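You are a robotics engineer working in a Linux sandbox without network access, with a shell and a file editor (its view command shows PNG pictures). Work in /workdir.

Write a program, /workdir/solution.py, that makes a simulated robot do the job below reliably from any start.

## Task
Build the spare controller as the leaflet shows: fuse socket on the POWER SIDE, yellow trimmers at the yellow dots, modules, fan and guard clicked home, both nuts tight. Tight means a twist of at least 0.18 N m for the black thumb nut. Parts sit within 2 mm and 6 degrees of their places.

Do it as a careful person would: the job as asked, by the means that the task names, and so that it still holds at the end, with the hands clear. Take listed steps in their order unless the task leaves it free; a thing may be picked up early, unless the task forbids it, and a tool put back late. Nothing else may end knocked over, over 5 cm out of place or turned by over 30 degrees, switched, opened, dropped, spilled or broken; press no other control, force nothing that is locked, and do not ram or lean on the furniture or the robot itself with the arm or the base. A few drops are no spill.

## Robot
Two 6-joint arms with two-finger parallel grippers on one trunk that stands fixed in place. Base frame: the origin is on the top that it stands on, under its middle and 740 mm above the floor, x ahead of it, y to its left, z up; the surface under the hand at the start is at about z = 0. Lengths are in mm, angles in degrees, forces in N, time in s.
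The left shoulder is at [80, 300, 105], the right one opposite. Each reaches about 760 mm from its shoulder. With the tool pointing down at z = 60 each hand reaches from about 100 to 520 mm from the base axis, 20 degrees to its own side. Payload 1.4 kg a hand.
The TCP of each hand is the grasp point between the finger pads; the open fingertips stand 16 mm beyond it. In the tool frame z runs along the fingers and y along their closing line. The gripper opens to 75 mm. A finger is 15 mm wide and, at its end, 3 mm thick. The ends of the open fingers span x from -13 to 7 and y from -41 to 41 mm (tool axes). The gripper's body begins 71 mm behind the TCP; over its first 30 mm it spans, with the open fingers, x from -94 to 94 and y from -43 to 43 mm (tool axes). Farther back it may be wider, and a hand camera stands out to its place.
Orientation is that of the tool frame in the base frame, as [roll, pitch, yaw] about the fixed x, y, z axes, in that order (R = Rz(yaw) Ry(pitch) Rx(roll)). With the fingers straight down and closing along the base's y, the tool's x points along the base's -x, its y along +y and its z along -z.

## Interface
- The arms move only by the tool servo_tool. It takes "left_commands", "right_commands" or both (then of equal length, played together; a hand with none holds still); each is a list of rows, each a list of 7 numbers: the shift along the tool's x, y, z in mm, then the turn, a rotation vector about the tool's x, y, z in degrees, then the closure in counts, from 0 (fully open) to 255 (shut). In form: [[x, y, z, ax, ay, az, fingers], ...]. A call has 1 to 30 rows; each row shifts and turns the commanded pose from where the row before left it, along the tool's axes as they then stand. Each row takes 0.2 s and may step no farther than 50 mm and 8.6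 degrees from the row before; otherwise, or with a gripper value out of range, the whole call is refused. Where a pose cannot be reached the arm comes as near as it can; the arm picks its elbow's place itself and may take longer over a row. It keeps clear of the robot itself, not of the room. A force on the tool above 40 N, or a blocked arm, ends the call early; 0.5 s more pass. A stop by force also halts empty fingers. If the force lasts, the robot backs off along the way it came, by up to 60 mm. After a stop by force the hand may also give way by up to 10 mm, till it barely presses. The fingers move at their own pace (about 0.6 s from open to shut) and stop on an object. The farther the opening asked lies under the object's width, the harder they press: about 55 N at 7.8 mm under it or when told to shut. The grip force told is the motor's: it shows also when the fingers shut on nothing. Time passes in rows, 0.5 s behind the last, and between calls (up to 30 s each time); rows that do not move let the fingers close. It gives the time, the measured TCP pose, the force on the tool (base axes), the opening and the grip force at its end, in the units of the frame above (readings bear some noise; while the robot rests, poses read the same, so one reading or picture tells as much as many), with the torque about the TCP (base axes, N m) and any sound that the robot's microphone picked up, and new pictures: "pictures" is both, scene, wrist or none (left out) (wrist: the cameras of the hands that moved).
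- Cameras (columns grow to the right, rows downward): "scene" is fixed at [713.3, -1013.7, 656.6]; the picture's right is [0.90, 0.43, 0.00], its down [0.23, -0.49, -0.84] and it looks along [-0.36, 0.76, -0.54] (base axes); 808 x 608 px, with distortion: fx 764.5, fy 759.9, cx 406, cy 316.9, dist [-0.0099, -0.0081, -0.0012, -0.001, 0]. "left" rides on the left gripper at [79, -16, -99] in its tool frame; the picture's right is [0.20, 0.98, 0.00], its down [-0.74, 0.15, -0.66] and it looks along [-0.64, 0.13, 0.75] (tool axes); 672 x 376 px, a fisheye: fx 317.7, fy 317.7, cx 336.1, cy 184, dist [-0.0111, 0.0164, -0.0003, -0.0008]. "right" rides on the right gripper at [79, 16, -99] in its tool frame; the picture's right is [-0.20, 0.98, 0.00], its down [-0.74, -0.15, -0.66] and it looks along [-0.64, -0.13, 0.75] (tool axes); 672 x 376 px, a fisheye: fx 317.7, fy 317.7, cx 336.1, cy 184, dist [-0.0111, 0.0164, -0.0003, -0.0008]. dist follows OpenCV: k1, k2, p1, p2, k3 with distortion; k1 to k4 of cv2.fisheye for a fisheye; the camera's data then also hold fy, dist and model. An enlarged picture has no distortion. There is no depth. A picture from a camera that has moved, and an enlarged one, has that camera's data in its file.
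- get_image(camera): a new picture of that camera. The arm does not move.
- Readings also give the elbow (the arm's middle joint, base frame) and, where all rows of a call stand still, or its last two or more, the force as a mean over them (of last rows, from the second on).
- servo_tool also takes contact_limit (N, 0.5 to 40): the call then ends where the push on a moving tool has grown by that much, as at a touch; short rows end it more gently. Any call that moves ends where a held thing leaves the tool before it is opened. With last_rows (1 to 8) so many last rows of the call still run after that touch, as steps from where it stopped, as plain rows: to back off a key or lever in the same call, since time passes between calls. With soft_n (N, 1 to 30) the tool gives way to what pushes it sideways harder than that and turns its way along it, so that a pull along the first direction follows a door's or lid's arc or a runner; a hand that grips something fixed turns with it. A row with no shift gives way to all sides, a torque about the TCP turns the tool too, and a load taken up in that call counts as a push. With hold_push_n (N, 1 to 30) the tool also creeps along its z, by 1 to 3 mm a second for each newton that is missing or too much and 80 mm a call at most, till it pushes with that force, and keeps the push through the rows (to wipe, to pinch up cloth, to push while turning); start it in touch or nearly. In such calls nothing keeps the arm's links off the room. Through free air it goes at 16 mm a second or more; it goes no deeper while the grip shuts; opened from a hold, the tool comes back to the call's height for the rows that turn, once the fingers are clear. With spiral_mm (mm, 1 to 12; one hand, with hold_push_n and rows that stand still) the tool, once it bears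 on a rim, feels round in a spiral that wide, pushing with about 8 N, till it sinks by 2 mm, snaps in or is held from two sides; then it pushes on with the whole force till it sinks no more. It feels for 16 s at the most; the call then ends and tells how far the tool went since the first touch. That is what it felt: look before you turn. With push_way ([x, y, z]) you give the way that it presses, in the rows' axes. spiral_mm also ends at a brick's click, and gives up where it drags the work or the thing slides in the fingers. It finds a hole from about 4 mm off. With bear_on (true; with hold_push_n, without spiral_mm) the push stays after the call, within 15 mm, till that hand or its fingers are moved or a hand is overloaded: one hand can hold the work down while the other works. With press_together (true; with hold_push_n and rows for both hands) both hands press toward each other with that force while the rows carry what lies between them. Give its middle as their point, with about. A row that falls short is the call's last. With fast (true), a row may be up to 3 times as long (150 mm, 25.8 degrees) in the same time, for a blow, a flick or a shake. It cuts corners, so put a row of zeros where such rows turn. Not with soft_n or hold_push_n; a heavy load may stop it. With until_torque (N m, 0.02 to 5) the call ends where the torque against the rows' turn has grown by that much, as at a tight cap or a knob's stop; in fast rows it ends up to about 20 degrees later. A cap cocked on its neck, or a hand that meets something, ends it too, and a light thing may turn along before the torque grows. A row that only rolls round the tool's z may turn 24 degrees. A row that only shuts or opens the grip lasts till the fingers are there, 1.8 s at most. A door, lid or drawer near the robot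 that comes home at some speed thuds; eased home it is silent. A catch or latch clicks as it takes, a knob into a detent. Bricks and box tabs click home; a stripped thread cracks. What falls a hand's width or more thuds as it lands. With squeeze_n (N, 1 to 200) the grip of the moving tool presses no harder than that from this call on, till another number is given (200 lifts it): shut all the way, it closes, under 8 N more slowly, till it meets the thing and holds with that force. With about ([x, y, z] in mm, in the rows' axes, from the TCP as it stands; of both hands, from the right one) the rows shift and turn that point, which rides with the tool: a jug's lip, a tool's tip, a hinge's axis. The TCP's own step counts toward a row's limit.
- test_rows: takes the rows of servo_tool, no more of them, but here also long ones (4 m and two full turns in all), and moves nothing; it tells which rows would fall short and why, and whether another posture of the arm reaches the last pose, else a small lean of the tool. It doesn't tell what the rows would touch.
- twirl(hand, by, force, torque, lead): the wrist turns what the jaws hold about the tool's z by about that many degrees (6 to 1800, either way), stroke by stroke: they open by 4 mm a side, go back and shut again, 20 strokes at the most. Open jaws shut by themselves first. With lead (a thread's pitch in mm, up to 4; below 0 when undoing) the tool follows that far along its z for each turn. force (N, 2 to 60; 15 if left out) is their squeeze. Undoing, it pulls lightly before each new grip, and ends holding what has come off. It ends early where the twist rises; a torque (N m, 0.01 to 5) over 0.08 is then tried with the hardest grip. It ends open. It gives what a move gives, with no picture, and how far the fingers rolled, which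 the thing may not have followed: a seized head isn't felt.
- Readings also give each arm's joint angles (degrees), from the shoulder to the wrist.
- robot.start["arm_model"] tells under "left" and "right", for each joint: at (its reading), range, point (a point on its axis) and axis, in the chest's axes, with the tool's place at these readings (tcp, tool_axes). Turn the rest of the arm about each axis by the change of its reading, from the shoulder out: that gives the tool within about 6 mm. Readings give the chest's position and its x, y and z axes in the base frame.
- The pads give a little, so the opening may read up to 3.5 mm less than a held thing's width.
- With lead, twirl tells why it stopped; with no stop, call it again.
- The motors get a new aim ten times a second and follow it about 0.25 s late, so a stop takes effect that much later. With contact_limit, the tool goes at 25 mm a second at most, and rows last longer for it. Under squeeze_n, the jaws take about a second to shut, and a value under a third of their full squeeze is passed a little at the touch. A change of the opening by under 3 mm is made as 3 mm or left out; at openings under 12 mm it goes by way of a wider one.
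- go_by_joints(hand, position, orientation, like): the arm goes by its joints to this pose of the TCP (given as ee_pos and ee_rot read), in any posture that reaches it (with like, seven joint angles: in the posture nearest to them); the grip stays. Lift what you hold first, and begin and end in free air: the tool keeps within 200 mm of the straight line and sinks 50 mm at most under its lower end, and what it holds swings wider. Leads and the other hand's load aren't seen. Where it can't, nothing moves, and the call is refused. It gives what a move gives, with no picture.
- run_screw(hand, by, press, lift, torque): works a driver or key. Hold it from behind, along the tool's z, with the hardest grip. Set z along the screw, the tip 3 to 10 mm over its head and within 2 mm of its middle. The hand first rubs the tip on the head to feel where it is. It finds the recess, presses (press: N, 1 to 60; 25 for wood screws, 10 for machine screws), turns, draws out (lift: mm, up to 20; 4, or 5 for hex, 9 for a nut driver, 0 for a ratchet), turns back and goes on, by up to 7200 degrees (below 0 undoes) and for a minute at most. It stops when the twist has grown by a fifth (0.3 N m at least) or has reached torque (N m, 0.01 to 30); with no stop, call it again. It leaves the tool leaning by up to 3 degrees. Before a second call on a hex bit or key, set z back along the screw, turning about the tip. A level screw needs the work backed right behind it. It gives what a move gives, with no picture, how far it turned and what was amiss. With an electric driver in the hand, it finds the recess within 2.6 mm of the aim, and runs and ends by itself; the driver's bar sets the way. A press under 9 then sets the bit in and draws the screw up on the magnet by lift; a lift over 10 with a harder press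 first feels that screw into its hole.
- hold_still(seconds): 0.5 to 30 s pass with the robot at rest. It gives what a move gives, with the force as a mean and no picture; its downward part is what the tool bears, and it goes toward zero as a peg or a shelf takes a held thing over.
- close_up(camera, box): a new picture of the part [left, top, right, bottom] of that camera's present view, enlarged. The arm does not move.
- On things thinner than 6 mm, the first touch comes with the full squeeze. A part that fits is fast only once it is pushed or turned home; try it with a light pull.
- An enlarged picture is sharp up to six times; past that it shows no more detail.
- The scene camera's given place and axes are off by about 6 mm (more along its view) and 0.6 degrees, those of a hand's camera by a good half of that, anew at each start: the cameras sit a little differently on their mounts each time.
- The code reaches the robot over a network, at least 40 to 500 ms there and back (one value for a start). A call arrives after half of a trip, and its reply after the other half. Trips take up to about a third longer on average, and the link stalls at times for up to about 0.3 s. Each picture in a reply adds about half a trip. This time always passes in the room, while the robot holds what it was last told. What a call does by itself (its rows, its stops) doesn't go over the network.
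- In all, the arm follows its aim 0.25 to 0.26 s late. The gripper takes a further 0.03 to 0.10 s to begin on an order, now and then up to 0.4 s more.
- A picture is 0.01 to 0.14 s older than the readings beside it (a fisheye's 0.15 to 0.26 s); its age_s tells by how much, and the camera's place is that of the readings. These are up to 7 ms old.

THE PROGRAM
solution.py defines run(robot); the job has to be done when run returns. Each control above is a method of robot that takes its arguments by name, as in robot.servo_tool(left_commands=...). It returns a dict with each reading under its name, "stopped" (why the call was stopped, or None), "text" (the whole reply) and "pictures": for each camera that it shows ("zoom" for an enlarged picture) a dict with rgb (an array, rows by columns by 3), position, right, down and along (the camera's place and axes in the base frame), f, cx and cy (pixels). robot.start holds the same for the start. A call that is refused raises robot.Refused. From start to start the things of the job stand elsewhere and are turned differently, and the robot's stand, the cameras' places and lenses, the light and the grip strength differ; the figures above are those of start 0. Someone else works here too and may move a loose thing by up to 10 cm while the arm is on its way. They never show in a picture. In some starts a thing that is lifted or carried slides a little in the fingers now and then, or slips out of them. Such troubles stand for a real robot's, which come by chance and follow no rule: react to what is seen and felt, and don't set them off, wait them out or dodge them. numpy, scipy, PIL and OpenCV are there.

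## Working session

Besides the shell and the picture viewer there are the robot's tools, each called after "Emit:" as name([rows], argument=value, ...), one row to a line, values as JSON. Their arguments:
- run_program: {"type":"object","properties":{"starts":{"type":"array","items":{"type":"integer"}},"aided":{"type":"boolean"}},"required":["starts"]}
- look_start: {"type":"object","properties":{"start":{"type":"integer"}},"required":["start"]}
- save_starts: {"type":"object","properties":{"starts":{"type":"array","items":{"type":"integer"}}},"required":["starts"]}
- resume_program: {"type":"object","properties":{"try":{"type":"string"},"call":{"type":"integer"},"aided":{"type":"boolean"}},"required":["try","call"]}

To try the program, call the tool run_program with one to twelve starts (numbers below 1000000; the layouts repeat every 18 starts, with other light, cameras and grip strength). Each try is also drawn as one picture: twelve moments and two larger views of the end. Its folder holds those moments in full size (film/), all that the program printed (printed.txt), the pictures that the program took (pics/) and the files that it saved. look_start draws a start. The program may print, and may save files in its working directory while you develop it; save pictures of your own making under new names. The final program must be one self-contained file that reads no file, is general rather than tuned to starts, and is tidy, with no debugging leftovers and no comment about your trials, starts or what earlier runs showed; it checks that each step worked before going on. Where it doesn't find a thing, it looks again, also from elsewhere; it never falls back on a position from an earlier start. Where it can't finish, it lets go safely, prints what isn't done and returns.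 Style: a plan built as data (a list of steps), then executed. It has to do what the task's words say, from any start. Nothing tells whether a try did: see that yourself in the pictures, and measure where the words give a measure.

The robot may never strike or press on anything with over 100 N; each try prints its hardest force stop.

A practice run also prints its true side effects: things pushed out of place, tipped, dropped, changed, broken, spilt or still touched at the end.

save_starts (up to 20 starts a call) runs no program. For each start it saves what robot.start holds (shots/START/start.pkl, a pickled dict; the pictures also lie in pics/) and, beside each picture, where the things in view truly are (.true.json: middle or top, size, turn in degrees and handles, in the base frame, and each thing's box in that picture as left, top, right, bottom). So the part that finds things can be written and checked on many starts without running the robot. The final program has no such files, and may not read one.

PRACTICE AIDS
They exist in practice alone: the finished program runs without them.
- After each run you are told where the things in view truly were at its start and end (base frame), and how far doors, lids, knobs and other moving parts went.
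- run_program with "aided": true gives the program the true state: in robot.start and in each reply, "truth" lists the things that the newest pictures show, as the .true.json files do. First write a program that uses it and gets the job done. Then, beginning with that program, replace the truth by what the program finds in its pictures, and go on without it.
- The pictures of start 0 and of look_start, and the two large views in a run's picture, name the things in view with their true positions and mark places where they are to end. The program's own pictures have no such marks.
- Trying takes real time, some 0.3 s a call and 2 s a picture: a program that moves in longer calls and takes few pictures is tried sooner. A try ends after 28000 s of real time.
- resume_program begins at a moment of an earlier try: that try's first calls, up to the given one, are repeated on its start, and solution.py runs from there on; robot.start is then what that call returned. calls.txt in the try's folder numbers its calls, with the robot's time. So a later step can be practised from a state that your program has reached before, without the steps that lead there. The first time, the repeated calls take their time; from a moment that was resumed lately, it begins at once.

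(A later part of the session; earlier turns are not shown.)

```bash
cd /workdir; cat src/d_*.py
```

```text
# ---------------------------------------------------------------- pictures

def tones(rgb):
    """Log brightness, redness and blueness."""
    logs = np.log(np.asarray(rgb, np.float32) + 10)
    return np.stack([logs.mean(-1), logs[..., 0] - logs[..., 1], logs[..., 2] - logs[..., 1]], -1)


def grey_tone(rgb):
    """The tone of a grey as bright as the bench, which is the one large brown thing in view."""
    tone = tones(rgb[::4, ::4]).reshape(-1, 3)
    brown = (abs(tone[:, 1] - 0.23) < 0.13) & (abs(tone[:, 2] + 0.3) < 0.15)
    return np.median(tone[brown], 0) + (0, -0.21, 0.25) if brown.mean() > 0.05 else None


def likeness(tone, paint):
    """From 0 to 1, how well tones go with a paint, or each with its own paint."""
    hue, spread, pale, deep, dark, bright = np.moveaxis(np.float32(list(PAINTS.values()))[paint], -1, 0)
    light, red, blue = np.moveaxis(tone, -1, 0)
    cosine, sine = np.cos(np.radians(hue)), np.sin(np.radians(hue))
    along, across = red * cosine + blue * sine, blue * cosine - red * sine
    nearest = np.clip(along, pale, deep)
    miss = (across / (0.035 + np.radians(spread) * abs(nearest))) ** 2 + ((along - nearest) / 0.05) ** 2
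    return (1 + (miss + ((light - np.clip(light, dark, bright)) / 0.15) ** 2) / 6) ** -2


def bench_light(rgb, grey):
    """For every eighth pixel: its brightness over the grey's, and whether it has the bench's hue."""
    tone = tones(rgb[::8, ::8]) - grey
    return tone[..., 0], likeness(tone * (0.2, 1, 1), PAINT["bench"]) > 0.8


def exposed(rgb, grey):
    """A camera's grey at the exposure of this picture, as far as the bench in it tells."""
    light, bench = bench_light(rgb, grey)
    return grey + (np.median(light[bench]) if bench.mean() > 0.1 else 0, 0, 0)


def evenly_lit(rgb, grey):
    """A wide picture without the slow changes of the light on the bench."""
    light, bench = np.float32(bench_light(rgb, grey))
    light = cv2.GaussianBlur(bench * light, (0, 0), 9) / (cv2.GaussianBlur(bench, (0, 0), 9) + 0.02)
    return rgb * cv2.resize(np.exp(-light), rgb.shape[1::-1])[..., None]


def camera_pose(picture):
    frame = pose(picture["position"])
    frame[:3, :3] = Rotation.from_matrix(
        np.c_[picture["right"], picture["down"], picture["along"]]).as_matrix()
    return frame


def lens_matrix(picture, zoom=1.0):
    focal, cx, cy = (picture[name] * zoom for name in ("f", "cx", "cy"))
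    return np.array([[focal, 0, cx - 0.5], [0, focal, cy - 0.5], [0, 0, 1]])


def scene_view(robot, zoom=2.5):
    """The scene camera's whole view, pieced together from enlarged tiles."""
    scene = robot.get_image(camera="scene")["pictures"]["scene"]
    size = np.array(scene["rgb"].shape[1::-1])
    tile, whole = (size * 0.36).astype(int), np.zeros((*(size[::-1] * zoom).astype(int), 3), np.uint8)
    for corner in itertools.product(*np.linspace(0, size - tile, 3).astype(int).T):
        part = robot.close_up(camera="scene", box=np.r_[corner, corner + tile].tolist())["pictures"]["zoom"]
        gain = np.median(scene["rgb"][corner[1]:, corner[0]:][:tile[1], :tile[0]]) / np.median(part["rgb"])
        turn = (inv(camera_pose(scene)) @ camera_pose(part))[:3, :3]
        cv2.warpPerspective(cv2.convertScaleAbs(part["rgb"], alpha=gain),
                            lens_matrix(scene, zoom) @ turn @ inv(lens_matrix(part)), whole.shape[1::-1],
                            whole, cv2.INTER_LINEAR, cv2.BORDER_TRANSPARENT)
    grey = grey_tone(scene["rgb"])
    picture = {name: scene[name] * zoom for name in ("f", "cx", "cy")}
    return View(dict(picture, rgb=evenly_lit(whole, grey)), camera_pose(scene), grey)


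def scene_detail(robot, scene, point, radius):
    """An enlarged picture from the scene camera of what lies within a radius of a point."""
    seen, size = carry(inv(camera_pose(scene)), point), np.array(scene["rgb"].shape[1::-1])
    half = int(scene["f"] * radius / seen[2])
    middle = np.clip((scene["cx"], scene["cy"]) + scene["f"] * seen[:2] / seen[2], half, size - half).astype(int)
    part = robot.close_up(camera="scene", box=np.r_[middle - half, middle + half].tolist())["pictures"]["zoom"]
    return View(part, camera_pose(part), exposed(part["rgb"], grey_tone(scene["rgb"])))


def lookup(image, pixels):
    """Interpolated values of an image at an array of pixel places."""
    flat = np.float32(pixels).reshape(len(pixels), -1, 2)
    values = cv2.remap(image, flat, None, cv2.INTER_LINEAR, borderMode=cv2.BORDER_REPLICATE)
    return values.reshape(pixels.shape[:-1] + image.shape[2:])


def paint_over(image, points, value, margin):
    """Fills the hull of these points, and a margin round it."""
    hull = np.int32(np.round(cv2.convexHull(np.float32(points)) * 16))
    cv2.fillConvexPoly(image, hull, float(value), shift=4)
    if margin >= 0.5:
        cv2.polylines(image, [hull], True, float(value), int(round(2 * margin)), shift=4)


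def best_step(rates, worth, gaps, merits, strengths, reach, prior, expected):
    """Slides a model's edges onto those found near them, from many starts at once, and keeps the best."""
    worth = worth * 60 / len(worth)
    scatter = np.linalg.cholesky(inv(rates.T @ rates / len(rates) * 30 / reach ** 2 + prior))
    products = (rates[:, :, None] * rates[:, None]).reshape(-1, 36)
    random, step = np.random.default_rng(0), np.zeros(6)
    for starts, width in ((80, 1.0), (40, 0.6)) if reach > 4 else ((1, 0.0),):
        steps = step + width * (random.normal(size=(starts, 6)) @ scatter.T) * np.linspace(0, 1.5, starts)[:, None]
        for tolerance in np.maximum(np.array([0.4, 0.25, 0.16, 0.12, 0.1, 0.1]) * reach * (0.4 + 0.6 * width), 0.75):
            misses = gaps - (steps @ rates.T)[..., None]
            nearness = 1 / (1 + (misses / tolerance) ** 2)
            choice = (merits * nearness).argmax(2)[..., None]
            gap, miss, near, merit, strength = (
                np.take_along_axis(np.broadcast_to(table, misses.shape), choice, 2)[..., 0]
                for table in (gaps, misses, nearness, merits, strengths))
            trust = worth * strength * near ** 2 / tolerance ** 2
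            hessians = (trust @ products).reshape(-1, 6, 6) + prior
            steps = np.linalg.solve(hessians, (trust * gap @ rates + prior @ expected)[..., None])[..., 0]
        best = ((merit * strength) ** 0.5 * near @ worth - ((steps - expected) @ prior * (steps - expected)).sum(1) / 2).argmax()
        step = steps[best]
    return step, hessians[best], miss[best], strength[best]


@dataclass
class Fit:
    """A shape's pose in a view, with the shares of its edges and paints that bear it out."""
    pose: np.ndarray
    edges: float = 0.0
    paints: float = 0.0
    shown: float = 0.0
    spread: np.ndarray = None

    @property
    def score(self):
        return self.edges * self.paints


class View:
    """An enlarged picture, free of distortion, and the pose of its camera."""

    def __init__(self, picture, camera, grey):
        self.rgb = np.float32(picture["rgb"])
        self.lens = lens_matrix(picture)
        self.focal, self.centre = self.lens[0, 0], self.lens[:2, 2]
        self.size = np.array(self.rgb.shape[1::-1])
        self.camera, self.grey, self.blurs = camera, np.float32(grey), {}
        self.arms, self.blockers = [], []       # the shapes and poses of the arms, and of all that hides things

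    @property
    def eye(self):
        return self.camera[:3, 3]

    def blurred(self, width):
        width = round(float(width), 1)
        if width not in self.blurs:
            self.blurs[width] = cv2.GaussianBlur(self.rgb, (0, 0), width)
        return self.blurs[width]

    def tones_at(self, pixels, blur=0.8):
        return tones(lookup(self.blurred(blur), pixels)) - self.grey

    def project(self, points):
        seen = carry(inv(self.camera), points)
        return self.centre + self.focal * seen[..., :2] / np.maximum(seen[..., 2:], 1)

    def rays(self, pixels):
        rays = np.c_[(pixels - self.centre) / self.focal, np.ones(len(pixels))]
        return rays / norm(rays, axis=1)[:, None] @ self.camera[:3, :3].T

    def on_level(self, pixels, height):
        rays = self.rays(np.atleast_2d(pixels))
        return self.eye + rays * ((height - self.eye[2]) / np.minimum(rays[:, 2:], -1e-3))

    def scale(self, point):
        """Pixels to a millimetre at a point."""
        return self.focal / max(carry(inv(self.camera), point)[2], 1)

    def inside(self, pixels, margin=0):
        return ((pixels >= margin) & (pixels <= self.size - 1 - margin)).all(-1)

    def cast(self, shape, frame, pixels):
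        return shape.cast(carry(inv(frame), self.eye), self.rays(pixels) @ frame[:3, :3])

    def hidden(self, pixels, depth):
        """Where a known thing stands nearer than these depths."""
        covered = np.zeros(len(pixels), bool)
        for shape, frame in self.blockers:
            covered |= self.cast(shape, frame, pixels)[0] < depth
        return covered

    def outline(self, shape, frame, samples):
        """Samples of the edges that show: edge, share along it, normal, and the paint each side."""
        eye = carry(inv(frame), self.eye)
        normals = shape.normals[shape.sides]
        facing = (normals * (eye - shape.edges[:, :1])).sum(2) > 0
        sharp = (normals[:, 0] * normals[:, 1]).sum(1) < 0.6
        ends = self.project(carry(frame, shape.edges.reshape(-1, 3))).reshape(-1, 2, 2)
        lengths = norm(ends[:, 1] - ends[:, 0], axis=1)
        lengths *= (facing[:, 0] != facing[:, 1]) | (facing.all(1) & sharp)
        lengths = np.where(lengths > 1.5, np.minimum(lengths, self.size.max()), 0)
        marks = np.arange(0.5, samples) * lengths.sum() / samples
        edge = np.minimum(np.searchsorted(lengths.cumsum(), marks), len(lengths) - 1)
        share = 1 - (lengths.cumsum()[edge] - marks) / (lengths[edge] + 1e-9)
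        share = np.clip(share, 0.06, 0.94)
        points = shape.edges[edge, 0] + share[:, None] * np.diff(shape.edges[edge], axis=1)[:, 0]
        pixels, depth = self.project(carry(frame, points)), norm(points - eye, axis=1)
        along = (ends[edge, 1] - ends[edge, 0]) / (lengths[edge, None] + 1e-9)
        across = along[:, ::-1] * (1, -1)
        depths, faces = zip(*(self.cast(shape, frame, pixels + side * across) for side in (-0.3, 0.3)))
        slack = 0.25 + 2.5 / self.scale(carry(frame, shape.middle))
        shows = abs(np.minimum(*depths) - depth) < slack
        beside = [self.cast(shape, frame, pixels + side * across) for side in (-2.0, 2.0)]
        paints = np.array([np.where(face < 0, ANY, shape.paints[face]) for _, face in beside]).T
        bend = (shape.normals[faces[0]] * shape.normals[faces[1]]).sum(1)
        step = abs(np.minimum(depths[0], 1e5) - np.minimum(depths[1], 1e5))
        shows &= (paints[:, 0] != paints[:, 1]) | (bend < 0.6) | (step > 2 * slack)
        clear = shows & self.inside(pixels, 3)
        for side in (-3.0, 3.0):
            clear[clear] = ~self.hidden((pixels + side * across)[clear], depth[clear])
        return edge[clear], share[clear], across[clear], paints[clear], clear.sum() / max(shows.sum(), 1)

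    def find_edges(self, pixels, across, paints, reach):
        """Along each normal: how far off the likeliest edges lie, their merits and their strengths."""
        stride = max(1.0, round(reach / 14))
        steps = np.arange(-np.ceil(reach / stride) - 3, np.ceil(reach / stride) + 4) * stride
        lines = pixels[:, None] + steps[:, None] * across[:, None]
        along = 1.5 * stride * across[:, None, ::-1] * (1, -1)
        image = self.blurred(0.7 * stride)
        colours = sum(lookup(image, lines + side * along) for side in (-1, 0, 1)) / 3
        slope = norm(colours[:, 2:] - colours[:, :-2], axis=2) / (colours[:, 1:-1].mean(2) + 40)
        strength = slope[:, 2:-2]
        peak = (strength >= slope[:, 1:-3]) & (strength > slope[:, 3:-1]) & (strength > 0.03)
        tone = tones(colours) - self.grey
        merit = peak * strength / (strength + 0.12)
        differ = paints[:, :1] != paints[:, 1:]
        for side, (own, far) in enumerate(((tone[:, 1:-5], tone[:, 5:-1]), (tone[:, 5:-1], tone[:, 1:-5]))):
            paint = paints[:, side, None]
            good, other = likeness(own, paint), likeness(far, paint)
            merit *= np.where(differ & (paint != ANY), (0.2 + 0.8 * good) * (1 - 0.7 * other), 1)
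        rows = np.arange(len(pixels))[:, None]
        best = np.argsort(-merit * np.exp(-0.5 * (steps[3:-3] / reach) ** 2), 1)[:, :4]
        before, at, after = (slope[rows, best + k] for k in (1, 2, 3))
        fine = np.clip(0.5 * (before - after) / np.minimum(before - 2 * at + after, -1e-6), -0.5, 0.5)
        return steps[3 + best] + fine * stride, merit[rows, best], (merit[rows, best] > 0) * at / (at + 0.12)

    def refine(self, shape, guess, spread, reach, samples=900, axes=np.eye(4)):
        """Fits the shape's edges, within reach (mm) of a guess with this spread (mm, degrees)."""
        pivot = pose(shape.middle)
        axes = np.kron(np.eye(2), axes[:3, :3])
        prior = axes / np.repeat(spread, 6 // len(spread)) ** 2 @ axes.T
        frame, scale = guess, self.scale(carry(guess, shape.middle))
        reach = float(np.clip(reach * scale, 3, 48))
        for reach in [reach] + [r for r in (28, 14, 7) if r < reach] + [3]:
            edge, share, across, paints, shown = self.outline(shape, frame, samples if reach < 4 else min(samples, 350))
            if len(edge) < 15:
                return Fit(guess)
            points = carry(frame, shape.edge_points(edge, share, carry(inv(frame), self.eye)))
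            pixels = self.project(points)
            levers = np.c_[across * self.focal, ((self.centre - pixels) * across).sum(1)] @ self.camera[:3, :3].T
            levers /= carry(inv(self.camera), points)[:, 2:]
            rates = np.c_[levers, np.radians(np.cross(points - carry(frame, shape.middle), levers))]
            worth = np.where(paints[:, 0] != paints[:, 1], 1.0, 0.3)
            step, hessian, miss, strength = best_step(
                rates, worth, *self.find_edges(pixels, across, paints, reach), reach,
                prior, offset(frame @ pivot, guess @ pivot))
            frame = nudged(frame @ pivot, step) @ inv(pivot)
        beyond = pixels + max(3, 1.2 * scale) * across * np.where(paints[:, :1] == ANY, -1, 1)
        spill = likeness(self.tones_at(beyond), paints.min(1)) * ((paints == ANY).sum(1) == 1)
        edges = (abs(miss) < max(1.2, 0.25 * scale)) * np.minimum(strength / 0.45, 1) * (1 - 0.8 * spill)
        return Fit(frame, np.average(edges, weights=worth), self.agreement(shape, frame), shown, inv(hessian))

    def agreement(self, shape, frame):
        """How well the shape's paints show where this pose puts them."""
        corners = self.project(carry(frame, shape.corners))
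        low, high = np.clip([corners.min(0), corners.max(0)], 0, self.size - 1)
        pixels = np.stack(np.meshgrid(*np.linspace(low, high, 44).T), -1).reshape(-1, 2)
        depth, face = self.cast(shape, frame, pixels)
        shows = (face >= 0) & (shape.paints[face] != ANY)
        shows[shows] = ~self.hidden(pixels[shows], depth[shows])
        if shows.sum() < 10:
            return 0.0
        paints = shape.paints[face[shows]]
        good = np.minimum(1.5 * likeness(self.tones_at(pixels[shows]), paints), 1)
        return np.average(good, weights=np.bincount(paints)[paints] ** -0.5)

    def search(self, shape, guesses, reach, cells=26):
        """Slides the shape's painted image over the picture; gives the shifted guesses, best first."""
        middle = carry(guesses[0], shape.middle)
        cell = 2 * shape.radius * self.scale(middle) / cells
        half, slide = cells // 2 + 3, int(np.ceil(reach * self.scale(middle) / cell))
        steps = np.arange(-half - slide, half + slide + 1) * cell
        field_ = self.project(middle) + np.stack(np.meshgrid(steps, steps), -1)
        tone = self.tones_at(field_, max(0.5, 0.25 * cell))
        flat = field_.reshape(-1, 2)
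        known = self.inside(flat) & ~self.hidden(flat, norm(middle - self.eye) - shape.radius / 3)
        known = known.reshape(tone.shape[:2])
        paints = np.setdiff1d(shape.paints, ANY)
        maps = {paint: np.float32(known * (np.minimum(1.5 * likeness(tone, paint), 1) - 0.4))
                for paint in paints}
        own = np.max([maps[paint] for paint in paints], 0)
        window = field_[slide:len(steps) - slide, slide:len(steps) - slide] - self.project(middle)
        results = []
        for guess in guesses:
            anchor = carry(guess, shape.middle)
            face = self.cast(shape, guess, window.reshape(-1, 2) + self.project(anchor))[1]
            drawn = np.where(face < 0, -1, shape.paints[face]).reshape(window.shape[:2])
            halo = np.float32(cv2.dilate(np.uint8(drawn >= 0), np.ones((5, 5))) & (drawn < 0))
            score = -0.4 * cv2.matchTemplate(own, halo / max(halo.sum(), 1), cv2.TM_CCORR)
            areas = {paint: (drawn == paint).sum() for paint in paints}
            total = sum(area ** 0.5 for area in areas.values())
            for paint, area in areas.items():
                if area:
                    mask = np.float32((drawn == paint) / area ** 0.5 / total)
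                    score += cv2.matchTemplate(maps[paint], mask, cv2.TM_CCORR)
            row, column = np.unravel_index(score.argmax(), score.shape)
            spot = self.on_level(field_[row + half, column + half], anchor[2])[0]
            results.append((score[row, column], moved(guess, spot - anchor)))
        return sorted(results, key=lambda result: -result[0])

    def locate(self, kind, guesses, reach, spread, keep=8, apart=20):
        """The best fit of a part that lies within reach of one of these guesses."""
        starts = []
        for score, start in self.search(kind.shape, guesses, reach):
            if score > 0.1 and len(starts) < keep and all(kind.apart(start, other) > apart for other in starts):
                starts.append(start)
        fits = [self.refine(kind.shape, start, spread, 1.5 + kind.shape.radius / 10, 300) for start in starts]
        best = max(fits, key=lambda fit: fit.score, default=Fit(guesses[0]))
        return self.refine(kind.shape, best.pose, spread, 1 + kind.shape.radius / 30) if fits else best

    def covered(self, paints=None, margin=3.0):
        """The pixels that known things take up, or those of their solids that have these paints."""
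        mask = np.zeros(self.rgb.shape[:2], np.uint8)
        for shape, frame in self.blockers:
            for solid in shape.solids:
                corners = carry(frame, np.r_[solid.foot, solid.top])
                depth = carry(inv(self.camera), corners)[:, 2] - 40
                if (paints is None or solid.paint in paints) and depth.max() > 0:
                    cuts = [a + (b - a) * s / (s - t) for a, s in zip(corners[depth > 0], depth[depth > 0])
                            for b, t in zip(corners[depth < 0], depth[depth < 0])]
                    pixels = self.project(np.array([*corners[depth > 0], *cuts]))
                    paint_over(mask, pixels, 1, min(margin * self.focal / (depth.max() + 40), 40))
        return mask > 0

    @cached_property
    def tone(self):
        return tones(self.blurred(0.8)) - self.grey

    @cached_property
    def bench(self):
        return likeness(self.tone, PAINT["bench"])

    def seeds(self, kind):
        """The pixels at the middle of such patches of the kind's paint as no known thing explains."""
        alike = "other", kind.key, {"green": "board", "white": "metal"}.get(kind.key)
        mask = likeness(self.tone, PAINT[kind.key]) > np.maximum(self.bench, 0.5)
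        mask = np.uint8(mask & ~self.covered(alike))
        mask = cv2.morphologyEx(mask, cv2.MORPH_CLOSE, np.ones((7, 7)))
        _, _, boxes, middles = cv2.connectedComponentsWithStats(mask)
        sizes = [area / (self.scale(point) * kind.shape.radius) ** 2
                 for area, point in zip(boxes[:, 4], self.on_level(middles, 0))]
        return [middles[i] for i in np.argsort(sizes)[::-1] if i and 0.025 < sizes[i] < 6]
```

```bash
cd /workdir; cat src/e_*.py src/f_*.py src/g_*.py
```

```text
# ---------------------------------------------------------------- arms

# Joints: turn, shoulder, elbow, wrist pitch, wrist side, roll; the axis of each and the link before it.
AXES = (2, 1, 1, 1, 0, 2)
LINKS = ((0, 0, 0), (20, 0, 105), (0, 0, 264), (-60, 0, 245), (0, 0, 74), (0, 0, 0))
TOOL = pose((44, 0, 166.3))
# The left arm's ranges; turned farther inward, it would meet the robot's pole.
LOWEST, HIGHEST = np.array([-91, -86, 23, -86, -86, -117.0]), np.array([140, 116, 172, 87, 86, 117.0])
SAG = np.array([0, 0.15, 0.08, 0, 0, 0])
FRICTION = np.array([0.17, 0.65, 0.38, 0.22, 0.27, 0.25])
FULL_OPENING = 75.0
FOLDED, PARKED = np.array([0, -20, 60, 85, 0, 0.0]), np.array([135, 0, 55, 85, 0, 0.0])
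FINGER_TIP = np.array([0.55, 0, 16])
# Sections of a finger: z, then its span in x and, from the opening outward, in y.
FINGER = ((16, -4.7, 5.8, 0.06, 2.8), (-11, -31.8, 6.1, 0.6, 7.4), (-26, -50, 6.6, 1.6, 13.2),
          (-46, -93, 7.2, 2.9, 23), (-66, -93, 8, 3, 31))


def turning(axis, angles):
    """A stack of turns about one of the three axes."""
    frames = np.tile(np.eye(4), np.shape(angles) + (1, 1))
    i, j = (axis + 1) % 3, (axis + 2) % 3
    frames[..., i, i] = frames[..., j, j] = np.cos(np.radians(angles))
    frames[..., j, i] = np.sin(np.radians(angles))
    frames[..., i, j] = -frames[..., j, i]
    return frames


def fingers(opening):
    solids = []
    for side in both(1):
        rings = [box((x0, x1), sorted((side * (opening / 2 + y0), side * (opening / 2 + y1))), (z, z), "black").top
                 for z, x0, x1, y0, y1 in FINGER]
        solids += [Solid(foot, top, "black") for top, foot in zip(rings, rings[1:])]
    return solids


def hand_body(side):
    """Plate, motor and camera, in the tool frame."""
    camera = box(span(11.5), span(15, -16 * side), span(11.5), "other")
    return [box((-94, 8), span(43), (-85, -58), "other"), box((-92, -72), span(15), (-102, -80), "other"),
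            rod(-44, 0, 33, (-200, -80), "other", 8), box((-15, 85), span(12, -8 * side), (-118, -103), "other"),
            shifted(pose((89, 0, -101), (0, 45, 0)), camera)]


ARM_LINKS = [Shape(solids) for solids in (
    [rod(0, 0, 48, (0, 140), "other", 8)], [box(span(40), span(42), (-40, 300), "other")],
    [box((-92, 40), span(44), (-40, 70), "other"), box((-92, -28), span(34), (0, 280), "other")],
    [box((-48, 40), span(44), (-40, 110), "other")], [box(span(42), span(38), (-36, 60), "other")])]
STAND = Shape([
    rod(0, 0, 54, (0, 45), "other"), rod(0, 0, 42, (0, 140), "other", 8),
    shifted(pose((0, 0, 90), (0, -17, 0)), rod(0, 0, 28, (0, 480), "other", 8)),
    box((-200, -75), span(80), (520, 630), "other"),
    *[box(span(37, 60), span(101, y), (0, 3), "other") for y in both(300)]])


class Trouble(Exception):
    """An action did not go as planned."""


class Link:
    """Passes calls on to the robot, and notes whether it hears a part click home."""

    def __init__(self, robot):
        self.robot, self.start, self.clicked = robot, robot.start, False

    def __getattr__(self, control):
        def call(**arguments):
            try:
                reply = getattr(self.robot, control)(**arguments)
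            except self.robot.Refused as refusal:
                raise Trouble(f"{control} was refused: {refusal}") from refusal
            self.clicked |= bool(re.search("heard:.*(snap|click)", reply["text"]))
            return reply
        return call


class Arm:
    """One arm. Its joints and poses are the true ones, as far as its trim is known."""

    def __init__(self, robot, name):
        self.robot, self.name, self.side = robot, name, 1 if name == "left" else -1
        self.foot = np.array([60.0, 300.0 * self.side, 0.0])
        self.reply, self.lens = robot.start, robot.start["pictures"][name]
        self.trim = np.zeros(6)
        self.mount = self.given_mount = inv(self.read_pose) @ camera_pose(self.lens)
        self.grey = grey_tone(self.lens["rgb"])
        self.parked = PARKED * (self.side, 1, 1, 1, 1, 1)
        self.command, self.closure, self.calibrated = None, 0, False
        self.held, self.hold = None, None       # the thing in the hand, and its pose in the tool frame

    def frames(self, joints):
        """The frames of the six links and the tool, for joints or a stack of them."""
        frames = [pose(self.foot)]
        for axis, link, angles in zip(AXES, LINKS, np.moveaxis(joints, -1, 0)):
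            frames.append(frames[-1] @ pose(link) @ turning(axis, angles))
        return frames[1:] + [frames[-1] @ TOOL]

    def tool_at(self, joints):
        return self.frames(joints)[-1]

    def solve(self, tools):
        """The joints for a tool pose or a stack of them; not numbers where the arm is too short."""
        wrist = (tools @ inv(TOOL))[..., :3, 3] - self.foot - 105 * UP
        turn = np.degrees(np.arctan2(wrist[..., 1], wrist[..., 0]))
        tools = turning(2, -turn) @ tools
        side = -np.degrees(np.arcsin(np.clip(tools[..., 1, 2], -1, 1)))
        pitch = np.arctan2(tools[..., 0, 2], tools[..., 2, 2]) % (2 * np.pi)
        out = norm(wrist[..., :2], axis=-1) - 20 - 74 * np.sin(pitch)
        up = wrist[..., 2] - 74 * np.cos(pitch)
        upper, fore = 264, np.hypot(60, 245)
        cosine = (out ** 2 + up ** 2 - upper ** 2 - fore ** 2) / (2 * upper * fore)
        bend = np.arccos(np.where(abs(cosine) < 0.985, cosine, np.nan))
        shoulder = np.degrees(np.arctan2(out, up) - np.arctan2(fore * np.sin(bend), upper + fore * cosine))
        elbow, pitch = np.degrees(bend + np.arctan2(60, 245)), np.degrees(pitch)
        rolled = turning(0, -side) @ turning(1, -pitch) @ tools
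        roll = np.degrees(np.arctan2(rolled[..., 1, 0], rolled[..., 0, 0]))
        return np.stack([turn, shoulder, elbow, pitch - shoulder - elbow, side, roll], -1)

    def leeway(self, joints):
        """How far the nearest joint is from its end; below 0 where the pose is out of reach."""
        joints = (joints - self.trim) * (self.side, 1, 1, 1, 1, 1)
        return np.nan_to_num(np.minimum(joints - LOWEST, HIGHEST - joints).min(-1), nan=-99)

    def bodies(self, joints):
        """The shapes that make up the arm, with their poses."""
        frames = self.frames(joints)
        return [*zip(ARM_LINKS, frames), (Shape(hand_body(self.side) + fingers(self.opening)), frames[-1])]

    def above(self, tool, height):
        """Joints so far above a tool pose."""
        return self.rise(self.solve(tool), height)[-1]

    def rise(self, joints, height):
        """Joints on a way up from these: straight up where the arm can, else by the shoulder."""
        path = [joints]
        steps = int(np.ceil(height / 8))
        for _ in range(steps):
            tool = self.tool_at(path[-1])
            straight = self.solve(moved(tool, height / steps * UP))
            lever = norm(tool[:2, 3] - self.foot[:2]) - 20
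            swung = path[-1] - (0, np.degrees(height / steps / lever), 0, 0, 0, 0)
            easy = self.leeway(straight) > 1 and abs(straight - path[-1]).max() < 7
            path.append(straight if easy else swung)
        return path

    def read(self, name):
        return self.reply[f"{self.name}_{name}"]

    @property
    def read_pose(self):
        frame = pose(self.read("ee_pos"))
        frame[:3, :3] = Rotation.from_euler("xyz", self.read("ee_rot"), degrees=True).as_matrix()
        return frame

    @property
    def read_joints(self):
        return self.solve(self.read_pose)

    @property
    def joints(self):
        return self.read_joints + self.trim

    @property
    def tool(self):
        return self.tool_at(self.joints)

    @property
    def opening(self):
        return self.read("gripper_width")

    def relax(self):
        """Sets the command to where the arm is, which ends any push."""
        self.command = self.read_joints
        self.reply = self.robot.go_by_joints(hand=self.name, position=self.read("ee_pos"),
                                             orientation=self.read("ee_rot"), like=self.read("joint angles"))

    def send(self, steps, **options):
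        rows = [[*map(float, step), self.closure] for step in steps]
        self.reply = self.robot.servo_tool(**{f"{self.name}_commands": rows}, **options)
        ended = bool(self.reply["stopped"]) or "out of reach" in self.reply["text"]
        if ended or "hold_push_n" in options:
            self.command = None
        return not ended

    def lead(self, command, way):
        """What to add to a command, so that joints that go this way overcome their friction."""
        lag = command - self.read_joints + SAG
        moving = np.sign(way) * np.maximum(np.sign(way) * lag, 0.85 * FRICTION)
        share = np.clip(abs(way) / 0.08 - 0.5, 0, 1)
        return share * np.clip(moving, -1.3 * FRICTION, 1.3 * FRICTION) + (1 - share) * lag - SAG

    def follow(self, path, stride=45.0, **options):
        """Goes through these joints by rows no longer than the stride; False if the call ended early."""
        if not np.isfinite(path).all():
            raise Trouble(f"the {self.name} arm is too short")
        if self.command is None:
            self.relax()
        path = [self.read_joints] + [joints - self.trim for joints in path]
        commands = [joints + self.lead(self.command, joints - last) for last, joints in zip(path, path[1:])]
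        rows = []
        for command in commands:
            for count in itertools.count(1):
                tools = self.tool_at(np.linspace(self.command, command, count + 1))
                steps = np.array([np.r_[step[:3, 3], turn_of(step)] for step in inv(tools[:-1]) @ tools[1:]])
                if norm(steps[:, :3], axis=1).max() <= stride and norm(steps[:, 3:], axis=1).max() <= 8.4:
                    break
            rows += list(steps)
            self.command = command
        return all(self.send(rows[first:first + 30], **options) for first in range(0, len(rows), 30))

    def settle(self, joints, within=0.5, tries=3):
        """Creeps up on these joints until the tool is within so many mm of where they put it."""
        for _ in range(tries):
            miss = offset(self.tool, self.tool_at(joints))
            if norm(miss[:3]) < within and norm(miss[3:]) < within:
                return
            if not self.follow([joints], stride=max(norm(miss[:3]) / 2, 3)):
                raise Trouble("the hand met something")

    def bear_down(self, force, shift=(0, 0, 0), **options):
        """Pushes straight down with a force, and meanwhile goes by a shift in the base's axes."""
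        axes = self.tool[:3, :3]
        self.send([np.r_[np.divide(shift, 8) @ axes, 0, 0, 0]] * 8,
                  hold_push_n=force, push_way=(-UP @ axes).tolist(), **options)

    def open_to(self, opening, now=True):
        self.closure = int(np.clip(round(255 * (1 - opening / FULL_OPENING)), 0, 255))
        if now:
            self.send([np.zeros(6)])

    def view(self, point, radius):
        """An enlarged picture from the hand's camera of what lies within a radius of a point."""
        seen = carry(inv(self.tool @ self.mount), point)
        angle = np.arctan2(norm(seen[:2]), seen[2])
        bent = angle * np.polyval([*self.lens["dist"][::-1], 1], angle ** 2)
        middle = (self.lens["cx"], self.lens["cy"]) + self.lens["f"] * bent * seen[:2] / (norm(seen[:2]) + 1e-9)
        size = np.array(self.lens["rgb"].shape[1::-1])
        half = np.clip(self.lens["f"] * np.arctan(radius / norm(seen)), 45, (250, size[1] / 2)).astype(int)
        middle = np.clip(middle, half, size - half).astype(int)
        frame = np.r_[middle - half, middle + half].tolist()
        picture = self.robot.close_up(camera=self.name, box=frame)["pictures"]["zoom"]
        camera = self.tool @ self.mount @ inv(self.read_pose @ self.given_mount) @ camera_pose(picture)
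        return View(picture, camera, exposed(picture["rgb"], self.grey))

    def find_mount(self):
        """Corrects the place of the hand's camera by where it sees the fingertips."""
        view, tool = self.view(self.tool[:3, 3], 60), self.tool
        view.size[1] = min(view.size[1], view.project(carry(tool, [(6, 45, -30), (6, -45, -30)]))[:, 1].min())
        shape = Shape(fingers(self.opening))
        starts = [tool @ pose(shift) for shift in np.r_[np.zeros((1, 3)), 4 * np.eye(3), -4 * np.eye(3)]]
        first = max((view.refine(shape, start, (4, 0.3), 5, 300) for start in starts), key=lambda fit: fit.score)
        fit = view.refine(shape, placed(tool, first.pose[:3, 3]), (2.5, 0.3), 1.5)
        DEV("mount", view, [(shape, fit)], offset(np.eye(4), inv(tool) @ fit.pose))
        if fit.score > 0.4:
            self.mount = inv(fit.pose) @ tool @ self.mount
        return fit.score > 0.4


# ---------------------------------------------------------------- the bench

MAP_CORNER, MAP_SIZE = np.array([-500, -1000]), (1500, 2000)
CLUTTER_HEIGHT = 22
GOOD_FIT = 0.42


@dataclass(eq=False)
class Thing:
    kind: Kind
    pose: np.ndarray
    error: float = 4.0      # how far off its pose may be
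    seated: bool = False

    @property
    def middle(self):
        return carry(self.pose, self.kind.shape.middle)

    @property
    def foot(self):
        return carry(self.pose, self.kind.shape.corners)[:, 2].min()

    def spans(self, point):
        """Whether a point lies over or under it."""
        return (abs(carry(inv(self.pose), point))[:2] < self.kind.shape.bounds[0, 1, :2]).all()


def on_map(grid, points):
    cells = np.clip(np.round(points[..., :2] - MAP_CORNER).astype(int), 0, np.array(MAP_SIZE) - 1)
    return grid[cells[..., 1], cells[..., 0]]


def nearest(kind, frame, reference):
    """Of the poses in which a part looks the same, the one nearest to a reference."""
    return min((frame @ turn for turn in kind.turns), key=lambda each: norm(turn_of(inv(reference) @ each)))


def levelled(view, kind, fit):
    """The fit of a part that rests level, if that does about as well."""
    for rest, turn in itertools.product([*kind.rests, *kind.fallen], kind.turns):
        up = (fit.pose @ turn)[:3, :3] @ rest[2, :3]
        if angle_between(up, UP) < 6 and kind.shape.radius < 45:
            middle = carry(fit.pose, kind.shape.middle)
            guess = pose(middle) @ aligning(up, UP) @ pose(-middle) @ fit.pose
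            level = view.refine(kind.shape, guess, (5, 5, 3, 0.5, 0.5, 5), 1)
            return level if level.score > fit.score - 0.06 else fit
    return fit


class Bench:
    """What is known of the things on the bench, and of the room that they leave."""

    def __init__(self, arms):
        self.arms, self.things = arms, []
        self.seen, self.bare = np.zeros((2, *MAP_SIZE[::-1]), bool)

    def all(self, name):
        return [thing for thing in self.things if thing.kind.name == name]

    def one(self, name):
        return self.all(name)[0]

    def lacks(self, name):
        return KINDS[name].count - len(self.all(name))

    def loose(self, name=None):
        held = [arm.held for arm in self.arms]
        return [thing for thing in (self.all(name) if name else self.things)
                if thing.kind.pinches and not thing.seated and thing not in held]

    def fixtures(self):
        return [(STAND, np.eye(4))] + [(BACKDROP, leaflet.pose) for leaflet in self.all("leaflet")]

    def veil(self, view, *but):
        """Tells a view what may hide things in it."""
        things = [(thing.kind.shape, thing.pose) for thing in self.things if thing not in but]
        view.blockers = self.fixtures() + things + view.arms

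    def level(self, point, *but):
        """The height at which a thing would lie at this point."""
        return max([thing.pose[2, 3] + thing.kind.floor for thing in self.things
                    if thing.kind.floor and thing not in but and thing.spans(point)], default=0.0)

    def put(self, thing, frame):
        """Notes where a loose thing was seen. Its height is known better than the cameras tell it."""
        thing.pose = frame
        gap = thing.foot - (self.level(thing.middle, thing) if thing.kind.shape.radius < 45 else 0)
        if abs(gap) < 14 and thing.kind.name != "board":
            thing.pose = moved(frame, -gap * UP)

    def heights(self, arm, *but):
        """A map of the heights that this arm's hand has to clear."""
        others = [body for other in self.arms for body in other.bodies(other.parked)[:1 if other is arm else None]]
        bodies = [(shape, frame, 8.0) for shape, frame in self.fixtures() + others]
        bodies += [(thing.kind.shape, thing.pose, thing.error) for thing in self.things
                   if thing not in (*but, arm.held) and thing.kind.name != "leaflet"]
        solids = [(carry(frame, np.r_[solid.foot, solid.top]), margin)
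                  for shape, frame, margin in bodies for solid in shape.solids]
        grid = np.float32(self.seen & ~self.bare) * CLUTTER_HEIGHT
        layer = np.zeros_like(grid)
        for corners, margin in sorted(solids, key=lambda solid: solid[0][:, 2].max()):
            paint_over(layer, corners[:, :2] - MAP_CORNER, corners[:, 2].max(), margin)
        return np.maximum(grid, layer)

    def chart(self, view):
        """Notes where the view shows bare bench, and where something unknown."""
        self.veil(view)
        ground = inv(view.camera) @ pose((*MAP_CORNER, 4))
        seen, bare = (cv2.warpPerspective(np.uint8(mask), view.lens @ ground[:3, [0, 1, 3]], MAP_SIZE,
                                          flags=cv2.WARP_INVERSE_MAP | cv2.INTER_NEAREST)
                      for mask in (~view.covered(margin=8), view.bench > 0.5))
        ahead = np.add.outer(ground[2, 1] * np.arange(MAP_SIZE[1]), ground[2, 0] * np.arange(MAP_SIZE[0]))
        seen = (seen > 0) & (ahead + ground[2, 3] > 0)
        odd = cv2.morphologyEx(np.uint8(seen & (bare == 0)), cv2.MORPH_OPEN, np.ones((7, 7)))
        self.seen |= seen
        self.bare[seen] = odd[seen] == 0

    def within_station(self, point):
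        bases = self.all("base")
        return not bases or norm(point[:2] - bases[0].middle[:2]) < 560

    def sightings(self, view, kind, close):
        """Fits of a kind of part to the unexplained patches of its paint, the best first."""
        radius, fits = kind.shape.radius, []
        give = 1 if radius < 30 or kind.name in ("base", "board") else 0.3 if close else 0.03
        spread = (radius / 2, radius / 2, 4 if close else give * (1.5 + radius / 25), 3 * give, 3 * give, 15)
        for pixel in view.seeds(kind)[:12]:
            level = self.level(view.on_level(pixel, 12)[0]) if radius < 45 else 0
            point = view.on_level(pixel, level + 10)[0]
            if not self.within_station(point):
                continue
            attitudes = kind.attitudes(15 if radius < 45 else 7.5)
            fit = view.locate(kind, [kind.resting(each, point, level) for each in attitudes], 0.8 * radius, spread)
            if close and fit.score < 0.65 and fit.paints > 0.3 and (kind.lying or kind.name == "board"):
                leans = [spin(z=way) @ spin(x=25 if kind.lying else 8) @ spin(z=-way) for way in range(0, 360, 60)]
                guesses = [kind.resting(lean @ each, point, level) for lean in leans for each in attitudes]
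                fit = max(fit, view.locate(kind, guesses, 0.8 * radius, (10, 10, 4, 12, 12, 15), keep=10),
                          key=lambda each: each.score)
            fits.append(levelled(view, kind, fit) if close else fit)
        return sorted(fits, key=lambda fit: -fit.score * fit.shown ** 0.5)

    def spot(self, view, name, close=False):
        """Adds such things of a kind as are lacking and show in the view."""
        kind = KINDS[name]
        if not self.lacks(name):
            return
        self.veil(view)
        for fit in self.sightings(view, kind, close):
            thing = Thing(kind, fit.pose, 1.5 if close else 5.0)
            taken = any(norm(other.middle - thing.middle) < 0.6 * kind.shape.radius for other in self.things
                        if 0.5 < other.kind.shape.radius / kind.shape.radius < 2)
            if fit.score * fit.shown ** 0.5 > GOOD_FIT and fit.shown > 0.5 and self.lacks(name) and not taken:
                self.put(thing, fit.pose)
                self.things.append(thing)
                DEV("spot " + name, view, [(kind.shape, fit)], np.r_[thing.middle, fit.pose[2, 3] - thing.pose[2, 3]], quiet=True)

    def spot_leaflet(self, view):
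        """The leaflet leans somewhere along a long side of the base."""
        self.veil(view)
        base = self.one("base")
        level = pose(base.middle * (1, 1, 0), (0, 0, heading(base.pose[:3, 0])))
        guesses = [level @ turn @ pose((x, y, 0)) for turn in base.kind.turns
                   for x in (-50, 0, 50) for y in range(160, 320, 30)]
        fit = max((view.refine(LEAFLET, guess, (30, 30, 0.1, 0.1, 0.1, 8), 25, 150) for guess in guesses),
                  key=lambda fit: fit.score * fit.shown ** 0.5)
        if fit.score < 0.2:
            raise Trouble("the leaflet is not to be seen")
        self.things.append(Thing(KINDS["leaflet"], fit.pose))


# ---------------------------------------------------------------- calibration

class Calibration:
    """Finds the arms' trims and the base's place from sightings of the base."""
    SPREAD = np.r_[[1, 1.5, 1.5, 3, 3, 3] * 2, 12, 12, 2]

    def __init__(self, arms, base_pose):
        self.arms, self.sightings = arms, []
        self.prior = self.state = np.r_[np.zeros(12), base_pose[:2, 3], heading(base_pose[:3, 0])]

    @staticmethod
    def base(state):
        return pose((*state[12:14], 0), (0, 0, state[14]))

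    def misses(self, state):
        misses = [(state - self.prior) / self.SPREAD]
        for arm, joints, seen, weights in self.sightings:
            frame = arm.tool_at(joints + state[6 * self.arms.index(arm):][:6]) @ seen
            misses.append(weights @ min((offset(frame @ turn, self.base(state)) for turn in KINDS["base"].turns),
                                        key=lambda miss: norm(miss[3:])))
        return np.concatenate(misses)

    def add(self, arm, seen, spread):
        """Takes in a sighting, trims the arms, and gives the base's pose."""
        slack = np.diag([1.2] * 3 + [0.3] * 3) ** 2
        self.sightings.append((arm, arm.read_joints, inv(arm.tool) @ seen, inv(np.linalg.cholesky(spread + slack))))
        self.state = least_squares(self.misses, self.state, x_scale=self.SPREAD, loss="soft_l1", f_scale=2).x
        for number, each in enumerate(self.arms):
            each.trim = self.state[6 * number:][:6]
        return self.base(self.state)
```

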